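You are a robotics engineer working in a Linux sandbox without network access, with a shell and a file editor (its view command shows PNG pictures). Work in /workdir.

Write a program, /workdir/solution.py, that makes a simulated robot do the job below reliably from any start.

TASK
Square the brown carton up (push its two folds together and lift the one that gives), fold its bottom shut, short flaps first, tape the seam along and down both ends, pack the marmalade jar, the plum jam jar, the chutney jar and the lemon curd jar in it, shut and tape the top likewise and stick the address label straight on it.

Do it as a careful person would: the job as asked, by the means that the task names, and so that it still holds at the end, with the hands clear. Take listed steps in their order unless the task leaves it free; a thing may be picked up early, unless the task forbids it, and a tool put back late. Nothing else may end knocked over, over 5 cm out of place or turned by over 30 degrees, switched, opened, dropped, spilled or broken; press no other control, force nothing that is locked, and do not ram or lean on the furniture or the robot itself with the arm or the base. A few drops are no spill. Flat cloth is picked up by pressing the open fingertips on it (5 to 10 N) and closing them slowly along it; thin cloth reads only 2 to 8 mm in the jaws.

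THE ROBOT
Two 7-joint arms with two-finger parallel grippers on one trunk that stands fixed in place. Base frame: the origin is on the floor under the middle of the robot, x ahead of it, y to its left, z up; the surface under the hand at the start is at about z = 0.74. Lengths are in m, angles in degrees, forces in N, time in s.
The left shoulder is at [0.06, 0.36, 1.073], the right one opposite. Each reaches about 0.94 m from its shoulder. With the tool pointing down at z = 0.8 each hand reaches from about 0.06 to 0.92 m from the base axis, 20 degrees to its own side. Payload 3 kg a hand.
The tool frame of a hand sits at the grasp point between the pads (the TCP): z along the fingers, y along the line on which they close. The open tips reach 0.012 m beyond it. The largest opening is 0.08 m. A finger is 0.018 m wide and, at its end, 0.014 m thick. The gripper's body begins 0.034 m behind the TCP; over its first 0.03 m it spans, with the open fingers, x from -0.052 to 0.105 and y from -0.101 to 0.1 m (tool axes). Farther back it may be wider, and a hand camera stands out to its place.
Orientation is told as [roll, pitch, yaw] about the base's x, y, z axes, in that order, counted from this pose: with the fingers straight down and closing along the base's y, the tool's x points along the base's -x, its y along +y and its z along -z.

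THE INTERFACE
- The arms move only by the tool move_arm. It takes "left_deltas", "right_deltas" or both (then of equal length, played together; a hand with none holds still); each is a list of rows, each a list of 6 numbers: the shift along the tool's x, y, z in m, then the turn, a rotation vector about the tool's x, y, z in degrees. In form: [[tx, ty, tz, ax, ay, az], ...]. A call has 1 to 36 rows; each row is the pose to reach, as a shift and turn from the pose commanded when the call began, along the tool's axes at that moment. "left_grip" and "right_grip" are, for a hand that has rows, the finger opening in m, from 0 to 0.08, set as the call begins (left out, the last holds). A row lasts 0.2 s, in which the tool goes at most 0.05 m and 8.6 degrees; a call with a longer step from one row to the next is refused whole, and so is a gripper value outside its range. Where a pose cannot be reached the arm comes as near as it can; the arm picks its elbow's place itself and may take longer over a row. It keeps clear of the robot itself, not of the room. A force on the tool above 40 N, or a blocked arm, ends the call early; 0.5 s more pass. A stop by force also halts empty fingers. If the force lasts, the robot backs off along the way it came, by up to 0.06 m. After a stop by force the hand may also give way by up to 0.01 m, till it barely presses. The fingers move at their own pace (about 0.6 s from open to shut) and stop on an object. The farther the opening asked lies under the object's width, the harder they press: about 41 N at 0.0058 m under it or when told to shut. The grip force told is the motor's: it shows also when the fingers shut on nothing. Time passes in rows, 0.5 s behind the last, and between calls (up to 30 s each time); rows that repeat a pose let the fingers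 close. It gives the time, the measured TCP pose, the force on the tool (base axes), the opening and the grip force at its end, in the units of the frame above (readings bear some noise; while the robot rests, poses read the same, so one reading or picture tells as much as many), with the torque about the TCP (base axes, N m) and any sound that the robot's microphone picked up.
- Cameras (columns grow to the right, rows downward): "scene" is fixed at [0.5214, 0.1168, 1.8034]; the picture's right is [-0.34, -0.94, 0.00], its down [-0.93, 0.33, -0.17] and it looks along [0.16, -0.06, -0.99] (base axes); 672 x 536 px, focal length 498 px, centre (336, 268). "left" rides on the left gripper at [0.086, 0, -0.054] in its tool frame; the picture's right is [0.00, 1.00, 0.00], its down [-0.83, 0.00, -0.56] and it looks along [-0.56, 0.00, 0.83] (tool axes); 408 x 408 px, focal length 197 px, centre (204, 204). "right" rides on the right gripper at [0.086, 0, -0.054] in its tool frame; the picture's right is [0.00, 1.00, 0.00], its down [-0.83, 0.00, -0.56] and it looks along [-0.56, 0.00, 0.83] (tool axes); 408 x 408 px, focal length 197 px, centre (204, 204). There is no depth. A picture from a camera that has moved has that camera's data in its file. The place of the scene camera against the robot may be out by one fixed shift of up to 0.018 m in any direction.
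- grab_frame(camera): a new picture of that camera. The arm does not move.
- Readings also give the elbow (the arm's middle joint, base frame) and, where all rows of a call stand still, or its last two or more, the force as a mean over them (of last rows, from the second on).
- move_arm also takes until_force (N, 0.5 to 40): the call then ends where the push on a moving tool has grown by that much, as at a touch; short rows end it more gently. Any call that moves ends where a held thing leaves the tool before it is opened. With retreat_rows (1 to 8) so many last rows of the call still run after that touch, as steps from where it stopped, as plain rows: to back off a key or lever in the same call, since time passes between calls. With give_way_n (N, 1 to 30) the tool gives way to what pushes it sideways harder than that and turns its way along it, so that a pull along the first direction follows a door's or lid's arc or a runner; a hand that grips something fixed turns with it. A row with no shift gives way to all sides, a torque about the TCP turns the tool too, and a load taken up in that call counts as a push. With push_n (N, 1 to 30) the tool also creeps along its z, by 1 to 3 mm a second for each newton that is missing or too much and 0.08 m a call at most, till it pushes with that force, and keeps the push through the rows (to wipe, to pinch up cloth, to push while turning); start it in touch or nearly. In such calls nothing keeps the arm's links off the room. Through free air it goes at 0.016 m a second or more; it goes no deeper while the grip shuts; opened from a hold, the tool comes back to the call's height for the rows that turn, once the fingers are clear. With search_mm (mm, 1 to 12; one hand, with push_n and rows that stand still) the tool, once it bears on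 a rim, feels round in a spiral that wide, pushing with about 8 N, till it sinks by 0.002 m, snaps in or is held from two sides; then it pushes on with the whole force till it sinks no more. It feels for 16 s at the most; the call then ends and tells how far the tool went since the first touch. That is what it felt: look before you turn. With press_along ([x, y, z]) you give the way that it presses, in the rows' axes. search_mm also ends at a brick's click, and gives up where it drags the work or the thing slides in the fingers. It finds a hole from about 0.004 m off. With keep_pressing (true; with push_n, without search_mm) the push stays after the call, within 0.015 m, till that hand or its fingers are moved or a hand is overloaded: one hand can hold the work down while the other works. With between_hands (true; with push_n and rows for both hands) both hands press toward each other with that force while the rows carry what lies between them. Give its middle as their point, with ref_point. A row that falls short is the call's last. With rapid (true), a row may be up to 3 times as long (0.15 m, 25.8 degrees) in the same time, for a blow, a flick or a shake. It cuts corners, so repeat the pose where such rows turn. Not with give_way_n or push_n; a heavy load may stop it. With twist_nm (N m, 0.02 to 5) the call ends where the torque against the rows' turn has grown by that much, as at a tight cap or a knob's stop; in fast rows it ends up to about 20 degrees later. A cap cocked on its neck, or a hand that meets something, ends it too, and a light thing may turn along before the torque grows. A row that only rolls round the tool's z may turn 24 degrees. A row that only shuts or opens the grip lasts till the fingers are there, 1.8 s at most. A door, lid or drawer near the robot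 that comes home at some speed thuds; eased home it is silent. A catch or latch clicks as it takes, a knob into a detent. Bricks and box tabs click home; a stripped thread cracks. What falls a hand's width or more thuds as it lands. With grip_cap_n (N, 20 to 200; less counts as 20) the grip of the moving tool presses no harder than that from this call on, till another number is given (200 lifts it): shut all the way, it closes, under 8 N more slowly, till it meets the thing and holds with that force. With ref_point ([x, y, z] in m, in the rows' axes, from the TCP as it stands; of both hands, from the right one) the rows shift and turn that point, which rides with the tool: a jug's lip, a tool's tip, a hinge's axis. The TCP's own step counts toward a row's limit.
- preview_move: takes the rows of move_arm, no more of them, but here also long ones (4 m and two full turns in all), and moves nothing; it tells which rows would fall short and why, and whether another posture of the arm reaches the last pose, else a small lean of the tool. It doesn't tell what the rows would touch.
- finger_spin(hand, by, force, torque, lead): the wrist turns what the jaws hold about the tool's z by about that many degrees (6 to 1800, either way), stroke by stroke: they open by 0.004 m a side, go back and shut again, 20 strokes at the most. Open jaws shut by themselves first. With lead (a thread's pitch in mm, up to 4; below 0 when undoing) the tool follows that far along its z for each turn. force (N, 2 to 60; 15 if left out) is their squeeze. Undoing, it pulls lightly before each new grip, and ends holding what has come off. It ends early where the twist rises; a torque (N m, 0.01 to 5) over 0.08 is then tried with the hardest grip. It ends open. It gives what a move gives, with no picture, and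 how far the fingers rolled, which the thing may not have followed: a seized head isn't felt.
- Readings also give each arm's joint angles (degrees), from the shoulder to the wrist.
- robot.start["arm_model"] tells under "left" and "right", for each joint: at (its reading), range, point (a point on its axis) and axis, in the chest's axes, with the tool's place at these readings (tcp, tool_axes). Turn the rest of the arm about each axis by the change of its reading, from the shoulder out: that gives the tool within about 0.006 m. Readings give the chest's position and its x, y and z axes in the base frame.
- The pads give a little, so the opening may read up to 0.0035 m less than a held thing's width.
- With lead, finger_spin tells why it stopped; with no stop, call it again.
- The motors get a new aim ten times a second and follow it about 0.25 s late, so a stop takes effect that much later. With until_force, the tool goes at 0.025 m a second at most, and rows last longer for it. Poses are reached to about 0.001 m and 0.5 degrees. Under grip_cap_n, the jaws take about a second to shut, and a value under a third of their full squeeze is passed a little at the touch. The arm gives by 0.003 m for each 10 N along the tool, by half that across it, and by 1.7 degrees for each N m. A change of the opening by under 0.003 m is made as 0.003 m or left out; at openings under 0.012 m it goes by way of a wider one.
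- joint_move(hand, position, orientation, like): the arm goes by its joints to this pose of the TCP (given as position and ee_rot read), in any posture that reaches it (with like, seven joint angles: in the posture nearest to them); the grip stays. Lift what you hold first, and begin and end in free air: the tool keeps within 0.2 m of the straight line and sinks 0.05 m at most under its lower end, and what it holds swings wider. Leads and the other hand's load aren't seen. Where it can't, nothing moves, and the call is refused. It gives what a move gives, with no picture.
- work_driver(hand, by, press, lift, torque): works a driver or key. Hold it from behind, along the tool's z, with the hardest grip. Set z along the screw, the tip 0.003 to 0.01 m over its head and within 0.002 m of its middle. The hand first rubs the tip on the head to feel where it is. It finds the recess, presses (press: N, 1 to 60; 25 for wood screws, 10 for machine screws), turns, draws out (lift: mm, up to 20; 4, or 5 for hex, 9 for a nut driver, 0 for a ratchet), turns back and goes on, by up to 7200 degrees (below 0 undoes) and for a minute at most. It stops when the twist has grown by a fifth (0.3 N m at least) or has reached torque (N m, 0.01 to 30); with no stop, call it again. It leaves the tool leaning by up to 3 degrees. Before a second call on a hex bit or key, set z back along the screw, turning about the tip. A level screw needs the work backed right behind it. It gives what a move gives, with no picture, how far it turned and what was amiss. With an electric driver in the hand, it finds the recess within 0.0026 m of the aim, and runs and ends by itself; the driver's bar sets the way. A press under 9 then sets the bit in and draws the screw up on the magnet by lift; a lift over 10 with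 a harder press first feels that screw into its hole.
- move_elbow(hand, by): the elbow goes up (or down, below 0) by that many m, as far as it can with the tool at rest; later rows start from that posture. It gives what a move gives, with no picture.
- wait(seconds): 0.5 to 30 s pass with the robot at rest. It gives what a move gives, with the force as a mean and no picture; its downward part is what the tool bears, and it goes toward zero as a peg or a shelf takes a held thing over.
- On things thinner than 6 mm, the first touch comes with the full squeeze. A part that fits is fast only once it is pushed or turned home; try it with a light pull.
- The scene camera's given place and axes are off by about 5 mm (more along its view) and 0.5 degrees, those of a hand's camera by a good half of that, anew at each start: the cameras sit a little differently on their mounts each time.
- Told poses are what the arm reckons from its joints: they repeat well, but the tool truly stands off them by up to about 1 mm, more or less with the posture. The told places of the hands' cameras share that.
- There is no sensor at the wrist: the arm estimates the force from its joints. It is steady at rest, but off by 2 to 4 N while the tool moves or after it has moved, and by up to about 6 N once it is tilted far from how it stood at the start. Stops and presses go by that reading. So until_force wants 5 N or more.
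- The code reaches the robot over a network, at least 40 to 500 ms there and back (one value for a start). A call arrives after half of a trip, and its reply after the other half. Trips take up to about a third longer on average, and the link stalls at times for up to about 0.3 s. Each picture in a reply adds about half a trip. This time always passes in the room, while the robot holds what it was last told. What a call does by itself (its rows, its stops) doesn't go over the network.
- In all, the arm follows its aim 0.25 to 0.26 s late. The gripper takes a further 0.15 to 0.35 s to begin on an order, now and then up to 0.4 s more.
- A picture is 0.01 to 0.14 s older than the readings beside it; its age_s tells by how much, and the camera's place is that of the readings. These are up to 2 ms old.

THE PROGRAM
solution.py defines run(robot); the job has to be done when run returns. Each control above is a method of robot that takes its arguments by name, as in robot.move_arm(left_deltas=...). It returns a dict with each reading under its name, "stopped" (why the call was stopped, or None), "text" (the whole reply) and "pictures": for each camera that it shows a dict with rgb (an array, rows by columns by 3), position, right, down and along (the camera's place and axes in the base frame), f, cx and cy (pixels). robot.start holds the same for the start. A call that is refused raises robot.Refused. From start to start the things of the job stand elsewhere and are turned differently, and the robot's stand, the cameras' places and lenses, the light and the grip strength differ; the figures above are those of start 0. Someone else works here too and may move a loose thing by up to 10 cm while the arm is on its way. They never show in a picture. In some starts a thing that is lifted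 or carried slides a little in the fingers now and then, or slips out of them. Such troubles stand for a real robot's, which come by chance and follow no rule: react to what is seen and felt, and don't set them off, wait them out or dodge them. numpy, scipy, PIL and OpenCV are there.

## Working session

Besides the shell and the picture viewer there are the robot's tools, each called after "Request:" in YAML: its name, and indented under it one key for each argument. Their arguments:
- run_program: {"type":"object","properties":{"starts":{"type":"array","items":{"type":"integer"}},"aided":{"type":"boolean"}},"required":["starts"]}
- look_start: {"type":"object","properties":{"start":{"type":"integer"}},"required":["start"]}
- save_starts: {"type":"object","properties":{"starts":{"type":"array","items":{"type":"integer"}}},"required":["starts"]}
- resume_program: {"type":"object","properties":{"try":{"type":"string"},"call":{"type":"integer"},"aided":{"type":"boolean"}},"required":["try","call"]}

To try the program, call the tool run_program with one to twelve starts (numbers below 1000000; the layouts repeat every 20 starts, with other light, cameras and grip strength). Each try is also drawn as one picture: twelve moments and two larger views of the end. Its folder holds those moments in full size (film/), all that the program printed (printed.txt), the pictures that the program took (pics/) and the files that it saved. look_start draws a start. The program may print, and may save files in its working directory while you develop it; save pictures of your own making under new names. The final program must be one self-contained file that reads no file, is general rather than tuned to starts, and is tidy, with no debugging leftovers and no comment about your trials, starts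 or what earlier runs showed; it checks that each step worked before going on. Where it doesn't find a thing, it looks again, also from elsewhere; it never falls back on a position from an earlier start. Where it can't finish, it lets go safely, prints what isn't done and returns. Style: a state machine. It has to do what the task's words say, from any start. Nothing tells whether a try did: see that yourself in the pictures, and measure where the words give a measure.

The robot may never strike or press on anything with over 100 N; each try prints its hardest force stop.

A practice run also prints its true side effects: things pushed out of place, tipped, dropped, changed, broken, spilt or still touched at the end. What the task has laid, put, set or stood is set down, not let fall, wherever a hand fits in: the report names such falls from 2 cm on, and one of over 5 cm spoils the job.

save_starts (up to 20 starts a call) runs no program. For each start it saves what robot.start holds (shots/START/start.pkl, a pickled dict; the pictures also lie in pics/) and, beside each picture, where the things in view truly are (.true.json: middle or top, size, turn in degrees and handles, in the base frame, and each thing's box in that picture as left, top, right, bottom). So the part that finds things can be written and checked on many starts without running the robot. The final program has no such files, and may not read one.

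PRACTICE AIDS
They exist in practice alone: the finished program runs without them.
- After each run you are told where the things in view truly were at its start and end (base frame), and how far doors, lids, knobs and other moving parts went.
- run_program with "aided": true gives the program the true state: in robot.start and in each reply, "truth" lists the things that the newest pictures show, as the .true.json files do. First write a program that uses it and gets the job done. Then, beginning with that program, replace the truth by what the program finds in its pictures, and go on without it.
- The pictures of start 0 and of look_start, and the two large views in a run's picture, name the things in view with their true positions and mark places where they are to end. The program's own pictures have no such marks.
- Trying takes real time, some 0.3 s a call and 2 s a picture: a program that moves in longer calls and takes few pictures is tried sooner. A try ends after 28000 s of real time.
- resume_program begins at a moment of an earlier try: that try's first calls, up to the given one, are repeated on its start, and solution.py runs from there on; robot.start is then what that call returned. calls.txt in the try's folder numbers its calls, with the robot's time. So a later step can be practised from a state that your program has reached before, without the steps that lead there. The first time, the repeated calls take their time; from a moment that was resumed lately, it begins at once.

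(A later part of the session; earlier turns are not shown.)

View /workdir/v/a.png

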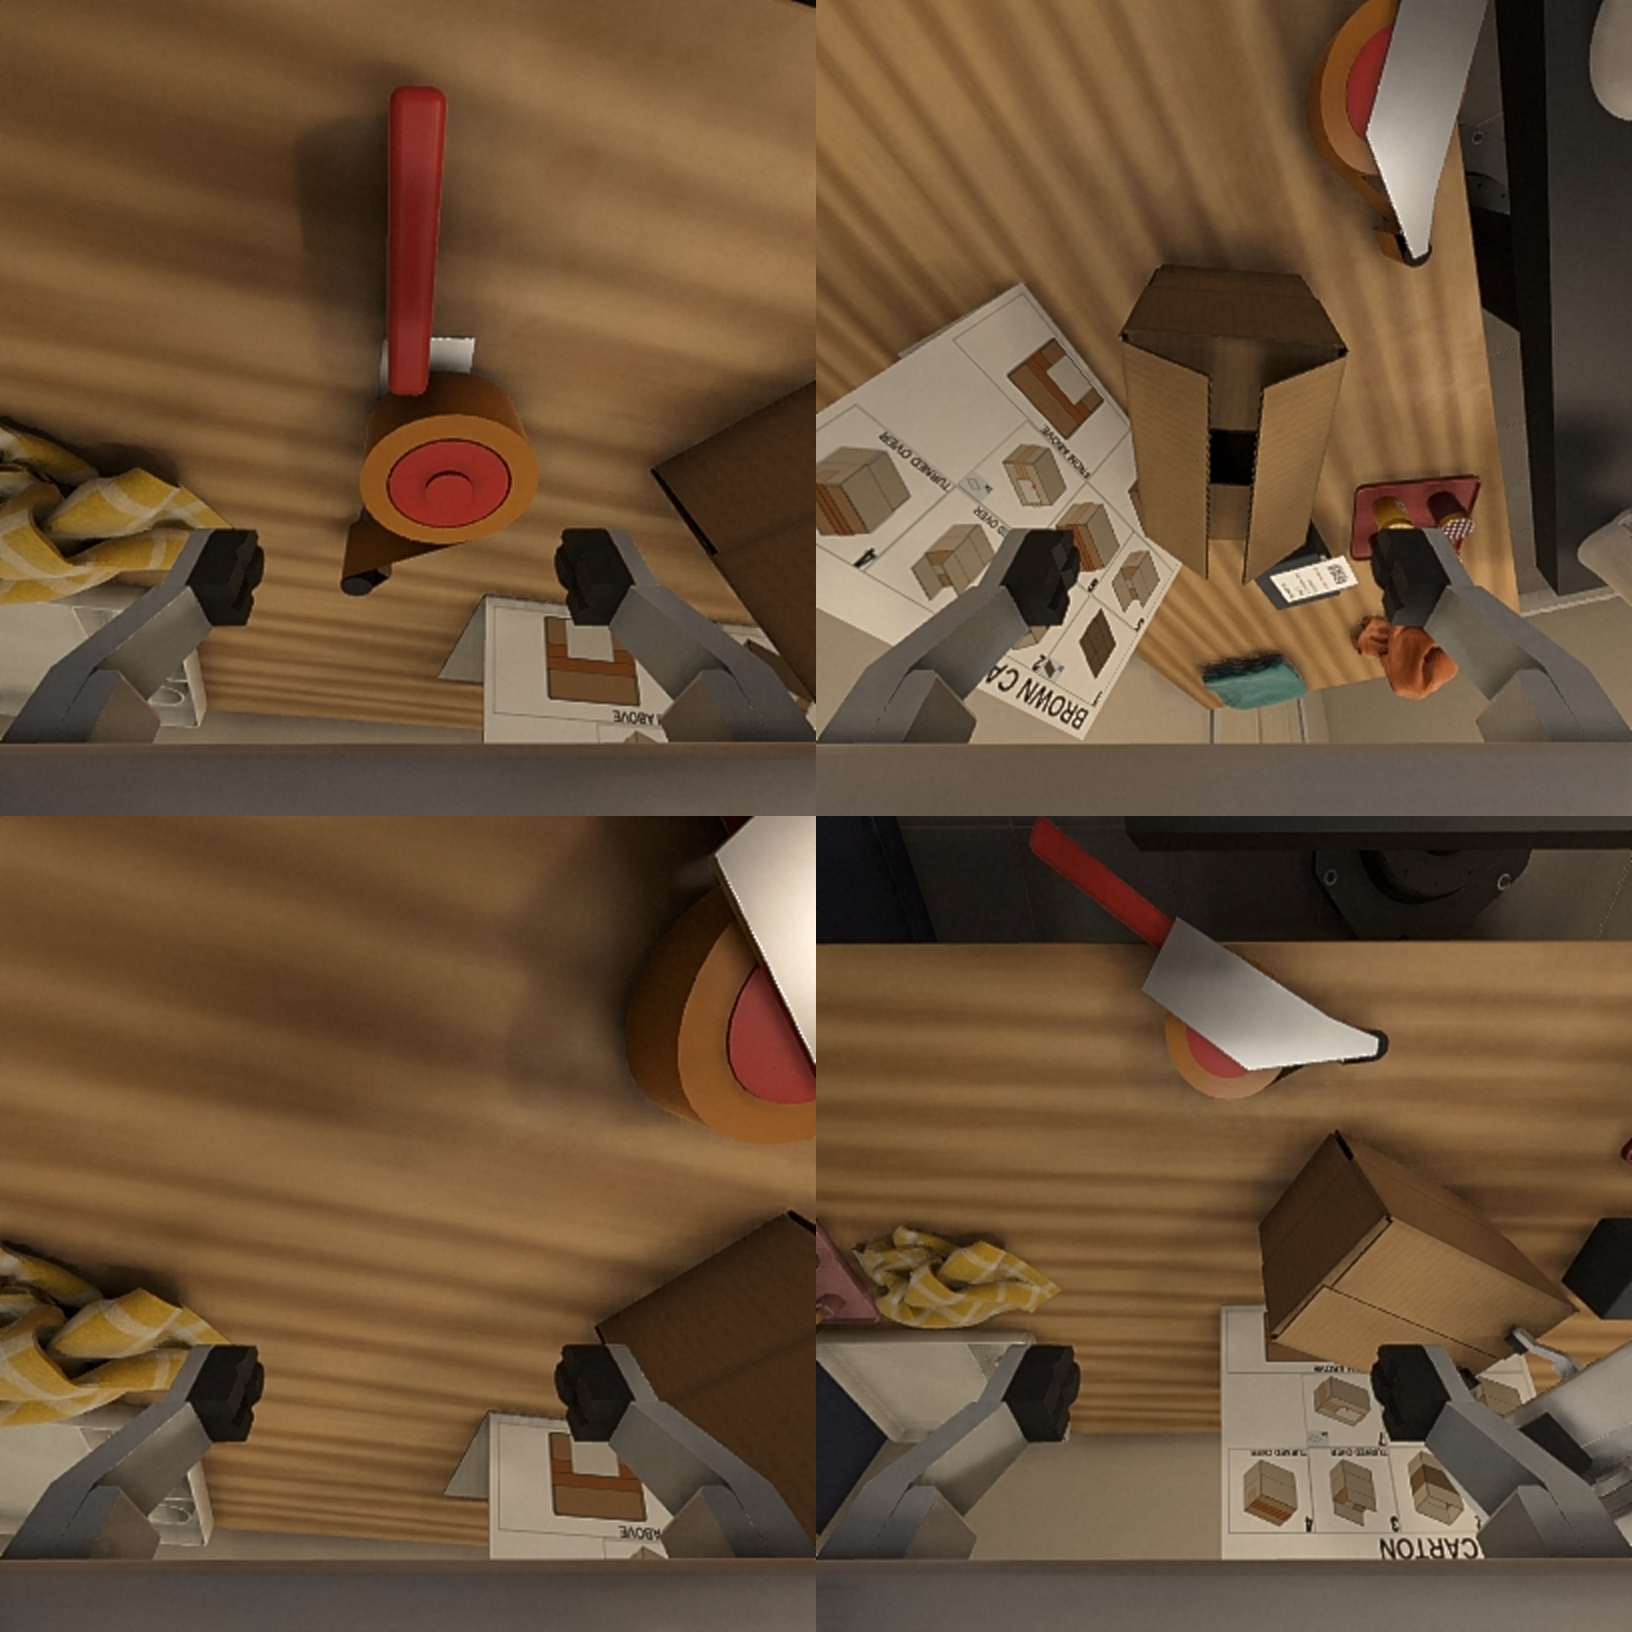

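```bash
cd /workdir; ls; wc -l src/*.py job.py solution.py; cat mk.py
```

```text
__pycache__
an.py
cam.py
col.py
dev.py
ed.py
exp_pinch.py
job.py
job_064.py
kin.py
layouts.py
lib.py
m.py
maps.py
mk.py
mont.py
pics
runs
shots
solution.py
spy.py
src
start0
steps.py
t1.py
t10.py
t11.py
t12.py
t13.py
t2.py
t3.py
t4.py
t5.py
t6.py
t7.py
t8.py
t9.py
tr.sh
v
x.py
x0.py
   144 src/a_base.py
   147 src/b_pic.py
   112 src/c_match.py
   229 src/d_things.py
   140 src/e_arms.py
   174 src/f_poses.py
   136 src/g_room.py
   592 src/h_job.py
  1674 job.py
  1818 solution.py
  5166 total
import sys
from dev import *
solution('def run(robot): _drive(robot%s)\n'%(''.join(','+a for a in sys.argv[1:])))
```

```bash
cd /workdir; cat src/a_base.py src/b_pic.py src/c_match.py
```

```text
"""Erect a flat carton, tape its bottom, pack four jars, tape its top and label it.

Lengths are in metres and angles in degrees, in the robot's base frame. A carton's own
axes are u (along its long walls, from the robot's left to its right) and w (away from
the robot). Everything is located with the two hand cameras.
"""
import math
from contextlib import suppress
from dataclasses import dataclass, replace
from functools import cached_property
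from itertools import groupby, pairwise

import cv2
import numpy as np
from scipy.optimize import linear_sum_assignment
from scipy.spatial.transform import Rotation

TABLE = 0.74
HANDS, SIDES = ('left', 'right'), (-1, 1)
OPEN = .08


class Setback(Exception):
    """A step did not come out as planned."""


class OutOfReach(Setback):
    """An arm fell short of its pose."""


# ---------------------------------------------------------------- geometry

def vec(*values):
    return np.array(values, float)


UP = vec(0, 0, 1)
DOWNWARD = np.diag([-1., 1., -1.])


def sind(a):
    return math.sin(math.radians(a))


def cosd(a):
    return math.cos(math.radians(a))


def wrap(a, period=360):
    return (a + period / 2) % period - period / 2


def sweep(start, end, step=10):
    """Angles from start to end, a step apart at the most."""
    return np.linspace(start, end, math.ceil(abs(end - start) / step) + 1)


def unit(v):
    return v / np.linalg.norm(v)


def heading(yaw):
    return vec(cosd(yaw), sind(yaw), 0)


def turn(axis, angle):
    return Rotation.from_rotvec(unit(axis) * angle, degrees=True).as_matrix()


def angle_between(a, b):
    return math.degrees(Rotation.from_matrix(a.T @ b).magnitude())


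def between(a, b, share):
    return a @ Rotation.from_rotvec(Rotation.from_matrix(a.T @ b).as_rotvec() * share).as_matrix()


def down(yaw=0.):
    """Tool axes with the fingers straight down and the camera looking towards yaw."""
    return turn(UP, yaw) @ DOWNWARD


def tool_axes(z, x):
    """Tool axes with the fingers along z and the camera on the side x."""
    z = unit(z)
    x = unit(x - z * (x @ z))
    return np.column_stack([x, np.cross(z, x), z])


def leaning(toward, angle, camera):
    """Tool axes with the fingers pointing down and, by angle, toward a level direction."""
    return tool_axes(toward * sind(angle) - UP * cosd(angle), camera)


def tip_at(point, axes, tip=(0, 0, 0)):
    """The tool pose that brings a point given in tool axes to a place."""
    return point - axes @ vec(*tip), axes


def moved(pose, shift):
    return pose[0] + shift, pose[1]


def above(pose, height):
    return moved(pose, UP * height)


def raised(poses, height):
    return [above(pose, height) for pose in poses]


def backed(pose, distance):
    """The pose drawn back along the fingers."""
    return moved(pose, -distance * pose[1][:, 2])


@dataclass(frozen=True)
class Place:
    """A position and heading on the table."""
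    x: float = 0.
    y: float = 0.
    yaw: float = 0.

    @property
    def u(self):
        return heading(self.yaw)

    @property
    def w(self):
        return heading(self.yaw + 90)

    def at(self, u=0., w=0., z=TABLE):
        return vec(self.x, self.y, z) + u * self.u + w * self.w

    def toward(self, other, share):
        return Place(self.x + (other.x - self.x) * share, self.y + (other.y - self.y) * share,
                     self.yaw + (other.yaw - self.yaw) * share)

    def distance(self, other):
        return math.hypot(self.x - other.x, self.y - other.y)

    def shifted(self, u=0., w=0., yaw=0.):
        return Place(*self.at(u, w)[:2], self.yaw + yaw)


# ---------------------------------------------------------------- pictures

WOOD = vec(205, 155, 85)
PAD_OUTLINE = np.array([(-4.5, -23.5), (-8.5, -20.5), (-20.5, 3.5), (-8.5, 24.5), (7.5, 24.5), (12.5, 14.5),
                        (11.5, 7.5), (17.5, -.5), (17.5, -12.5), (13.5, -22.5)])
PAD_SEEN_AT = vec(.044, .0385, .0937)
DIRECTIONS = 12
SHARP, BROAD = 1, 2.5
COLOURS = ('red', 'tray', 'tape', 'white', 'lid', 'gold', 'jam')


def ramp(value, low, high):
    return np.clip((value - low) / (high - low), 0, 1)


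def blur(image, sigma):
    return cv2.GaussianBlur(image, (0, 0), sigma)


def grid(xs, ys, z=0.):
    """Points of a level grid, one row for each y."""
    x, y = np.meshgrid(xs, ys)
    return np.dstack([x, y, np.full(x.shape, z)])


def peak(scores):
    """Column and row of the best score, to a fraction of a cell."""
    row, col = np.unravel_index(np.argmax(scores), scores.shape)

    def fine(line, i):
        if not 0 < i < len(line) - 1:
            return i
        return i + (line[i + 1] - line[i - 1]) / (2 * (2 * line[i] - line[i - 1] - line[i + 1]) + 1e-9)
    return vec(fine(scores[row], col), fine(scores[:, col], row))


def mount_error(shot):
    """How far a hand camera sits off its told place, from where it sees its open finger pads."""
    light = np.asarray(shot['rgb'], np.float32).max(2)
    pad = np.zeros((71, 71), np.uint8)
    cv2.fillPoly(pad, [np.int32((PAD_OUTLINE + 35) * 16)], 255, cv2.LINE_AA, 4)
    pad = np.float32(pad) / 255
    rim = blur(pad, 3) - pad
    seen = []
    for image in (light, light[:, ::-1]):
        window = image[228:342, 54:168]
        dark, bright = np.percentile(window, (3, 50))
        scores = cv2.matchTemplate(np.float32(ramp(window, dark, (dark + bright) / 2)), rim, cv2.TM_CCORR)
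        seen.append(peak(scores) + (54 + 35.5, 228 + 35.5))
    (left, left_row), (right, right_row) = seen
    right = light.shape[1] - right
    depth = 2 * PAD_SEEN_AT[0] * shot['f'] / (right - left)
    middle = vec((left + right) / 2 - shot['cx'], (left_row + right_row) / 2 - shot['cy'], shot['f'])
    error = PAD_SEEN_AT * (0, 1, 1) - middle * depth / shot['f']
    return error if np.linalg.norm(error) < .011 else np.zeros(3)


def even_exposure(rgb):
    """The picture as bright as it takes to give wood and card their usual shade."""
    tints = np.log((rgb + 3) / WOOD)
    wooden = np.ptp(tints, axis=2) < .15
    return np.float32(rgb * (WOOD[1] / np.percentile(rgb[wooden, 1], 60) if wooden.mean() > .05 else 1))


def calibration(shot, tool):
    """A hand camera's mount error and colour gains, from an open hand's view over the table."""
    mount = mount_error(shot)
    picture = Picture(shot, tool, OPEN, mount, 1)
    table = grid(np.arange(.56, .75, .01), np.arange(-.6, .5, .01), TABLE)
    colours = picture.sample(np.float32(shot['rgb']), table)[picture.sample(picture.clear, table) > .9]
    return mount, WOOD / np.median(colours, 0)


class Picture:
    """One frame of a hand camera with its corrected place and colours."""

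    def __init__(self, shot, tool, gap, mount, gains):
        self.rgb = even_exposure(np.float32(shot['rgb']) * gains)
        self.axes = np.array([shot['right'], shot['down'], shot['along']], float)
        self.eye = vec(*shot['position']) + mount @ self.axes
        self.focal = shot['f']
        self.centre = vec(shot['cx'], shot['cy']) - .5
        self.clear = self.free_view(tool, gap)

    def project(self, points, shifts=np.zeros(3)):
        """Columns and rows at which points show."""
        local, offset = np.float32((points - self.eye) @ self.axes.T), np.float32(shifts @ self.axes.T)
        scale = np.float32(self.focal) / np.maximum(local[..., 2] + offset[..., 2], np.float32(1e-3))
        return [(local[..., i] + offset[..., i]) * scale + np.float32(self.centre[i]) for i in (0, 1)]

    def free_view(self, tool, gap):
        """1 where the hand does not hide the view."""
        clear = np.ones(self.rgb.shape[:2], np.uint8)
        parts = [[(x, y, z) for x in (-.01, .024) for y in (-.1, .1) for z in (-.034, -.05)]]
        for side in (-1, 1):
            parts.append([(x * half, side * (gap / 2 + y), z) for x in (-1, 1)
                          for half, z, ys in ((.011, .014, (-.002, .012)), (.015, -.036, (0, .036))) for y in ys])
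        for part in parts:
            corners = np.column_stack(self.project(tool[0] + np.array(part) @ tool[1].T))
            cv2.fillConvexPoly(clear, cv2.convexHull(np.int32(corners)), 0)
        clear[[0, -1]] = clear[:, [0, -1]] = 0
        return np.float32(cv2.erode(clear, np.ones((5, 5))))

    def sample(self, image, points):
        """Values of an image at a grid of points in space."""
        return cv2.remap(image, *(np.clip(p, -9, 999) for p in self.project(points)), cv2.INTER_LINEAR)

    @cached_property
    def colours(self):
        """For each kind of surface, how much each pixel looks like it (0 to 1)."""
        red, green, blue = np.moveaxis(blur(self.rgb, .6) + 3, 2, 0)
        warm, yellow = np.log(red / green), np.log(green / blue)
        pale = np.maximum(ramp(blue, 95, 135) * ramp(yellow, .55, .4), ramp(warm, .21, .14) * ramp(green, 170, 200))
        checks = cv2.morphologyEx(np.float32(pale), cv2.MORPH_CLOSE, cv2.getStructuringElement(cv2.MORPH_ELLIPSE, (9, 9)))
        kinds = {'red': ramp(warm, .75, 1.05) * ramp(yellow, .75, .5),
                 'tray': ramp(warm, .45, .65) * ramp(yellow, .45, .3),
                 'tape': ramp(warm + .5 * yellow, .78, .98) * ramp(yellow, .6, .8),
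                 'white': ramp(warm, .25, .15) * ramp(yellow, .42, .28) * ramp(green, 110, 160),
                 'lid': checks,
                 'gold': ramp(warm, .5, .38) * ramp(yellow, .65, .8) * ramp(yellow, 1.25, 1.05),
                 'jam': ramp(np.hypot(warm - .27, yellow - .58), .15, .3) * ramp(np.hypot(warm - .7, yellow - .17), .2, .35)}
        return {kind: np.float32(share * self.clear) for kind, share in kinds.items()}

    @cached_property
    def edges(self):
        """Thin maps of the sharp edges, one for each direction of the edge's normal."""
        sharp = blur(self.rgb, .9) - .8 * blur(self.rgb, 3)
        sharp *= 160 / (blur(self.rgb.mean(2), 4) + 30)[..., None]
        dx, dy = cv2.Scharr(sharp, -1, 1, 0) / 32, cv2.Scharr(sharp, -1, 0, 1) / 32
        maps = []
        for k in range(DIRECTIONS):
            c, s = cosd(180 * k / DIRECTIONS), sind(180 * k / DIRECTIONS)
            across = np.linalg.norm(c * dx + s * dy, axis=2)
            along = np.linalg.norm(c * dy - s * dx, axis=2)
            beside = [cv2.warpAffine(across, vec(1, 0, d * c, 0, 1, d * s).reshape(2, 3), across.shape[::-1])
                      for d in (-1, 1)]
            strength = np.maximum(across - 2 * along - .4, 0) * (across >= np.maximum(*beside))
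            maps.append(np.float32(strength / (strength + 1.5) * self.clear))
        return maps

    @cached_property
    def fields(self):
        """The edge and colour maps one under the other, spread narrowly and widely."""
        return {sigma: np.vstack([2.5 * sigma * (blur(m, sigma) - blur(m, 3 * sigma)) * self.clear for m in self.edges]
                                 + [blur(self.colours[kind], sigma) * self.clear for kind in COLOURS])
                for sigma in (SHARP, BROAD)}


# ---------------------------------------------------------------- matching shapes to pictures

EDGE = -1


class Shape:
    """What a thing looks like, as weighted marks in its own frame: edges and coloured spots."""

    def __init__(self):
        self.marks = np.zeros((0, 8))
        self.panels = []

    def add(self, points, tangent, kind, weight):
        self.marks = np.vstack([self.marks, np.hstack([points, np.tile([*tangent, kind, weight], (len(points), 1))])])

    def line(self, start, end, weight=1., spacing=.008):
        count = math.ceil(np.linalg.norm(end - start) / spacing)
        points = start + np.outer((np.arange(count) + .5) / count, end - start)
        self.add(points, end - start, EDGE, weight)
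        return points

    def border(self, start, end, colour, inward, edge=1.):
        """An edge with a colour on its inward side and not on the other."""
        points = self.line(start, end, edge)
        for side in (1, -1):
            self.add(points + side * inward, UP, COLOURS.index(colour), side)

    def patch(self, corners, z, colour, edge=.5, margin=.004):
        """A level patch of one colour with its corners anticlockwise."""
        corners = np.array([(x, y, z) for x, y in corners])
        for start, end in zip(corners, np.roll(corners, -1, 0)):
            self.border(start, end, colour, margin * unit(np.cross(UP, end - start)), edge)
        return self

    def panel(self, corner, along, across):
        """A sheet of card that shows its rim and hides what is behind it."""
        first = len(self.marks)
        for start, run in ((corner, along), (corner + across, along), (corner, across), (corner + along, across)):
            self.line(start, start + run)
        into = np.linalg.inv([along, across, unit(np.cross(along, across))])
        self.panels.append((corner, into, slice(first, len(self.marks))))

    def seen_from(self, eye):
        """The marks that no panel hides. A panel seen edge-on shows one line only, so its rim counts for less."""
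        marks, shown = self.marks.copy(), np.ones(len(self.marks), bool)
        for corner, into, rim in self.panels:
            start, end = (marks[:, :3] - corner) @ into, (eye - corner) @ into
            marks[rim, 7] *= np.interp(abs(end[2]), [.01, .04], [.4, 1])
            share = start[:, 2] / (start[:, 2] - end[2] + 1e-12)
            hit = (start + share[:, None] * (end - start))[:, :2]
            shown &= ~((share > .012) & (share < 1) & (abs(hit - .5) < .5).all(1))
        return marks[shown]


def oblong(u0, u1, w0, w1):
    return [(u0, w0), (u1, w0), (u1, w1), (u0, w1)]


def circle(radius, u=0., w=0.):
    return [(u + radius * cosd(a), w + radius * sind(a)) for a in range(0, 360, 18)]


def agreement(pictures, shape, place, shifts=np.zeros((1, 3)), sigma=SHARP):
    """How well the pictures show the shape at a place, for each shift, and how much of it is in view."""
    axes, origin = turn(UP, place.yaw), place.at(z=0)
    total, in_view = 0., 0.
    for picture in pictures:
        marks = shape.seen_from((picture.eye - origin) @ axes)
        points = origin + marks[:, :3] @ axes.T
        run = np.subtract(picture.project(points + .05 * marks[:, 3:6] @ axes.T), picture.project(points))
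        direction = np.round(np.arctan2(run[1], run[0]) / np.pi * DIRECTIONS + DIRECTIONS / 2) % DIRECTIONS
        layer = np.where(marks[:, 6] == EDGE, direction, DIRECTIONS + marks[:, 6])
        height, width = picture.clear.shape
        cols, rows = picture.project(points, shifts[:, None])
        values = cv2.remap(picture.fields[sigma], np.clip(cols, 0, width - 1),
                           np.clip(rows, 0, height - 1) + np.float32(layer * height), cv2.INTER_LINEAR)
        total = total + values @ np.float32(marks[:, 7])
        in_view += picture.sample(picture.clear, points[None])[0] @ np.maximum(marks[:, 7], 0)
    return total, in_view


def best_of(findings):
    """Of some pairs of a thing and its score, the one that scores highest."""
    return max(findings, key=lambda pair: pair[1])


def candidates(pictures, shape, near, reach, swing, cell, sigma):
    """The best place at each heading within a reach and a swing, best first, with its score."""
    steps = np.arange(-round(reach / cell), round(reach / cell) + 1) * cell
    shifts = grid(steps, steps).reshape(-1, 3)
    pitch = math.degrees(1.5 * cell / np.linalg.norm(shape.marks[:, :2], axis=1).max())
    found = []
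    for yaw in near.yaw + pitch * np.arange(-round(swing / pitch), round(swing / pitch) + 1):
        scores = agreement(pictures, shape, replace(near, yaw=yaw), shifts, sigma)[0]
        x, y, _ = shifts[np.argmax(scores)]
        found.append((Place(near.x + x, near.y + y, yaw), scores.max()))
    return sorted(found, key=lambda pair: -pair[1])


def refine(pictures, shape, place, swing):
    for cell, sigma in ((.002, BROAD), (.001, SHARP), (.0004, SHARP)):
        place, score = candidates(pictures, shape, place, 3 * cell, swing * cell / .002, cell, sigma)[0]
    return place, score


def locate(pictures, shape, near, reach, swing):
    """The place that fits the pictures best, and the share of the shape that they confirm there."""
    rough = candidates(pictures, shape, near, reach, swing, .005, BROAD)[:4]
    place, score = best_of(refine(pictures, shape, place, min(swing, 3)) for place, _ in rough)
    return place, score / max(agreement(pictures, shape, place)[1], 1)
```

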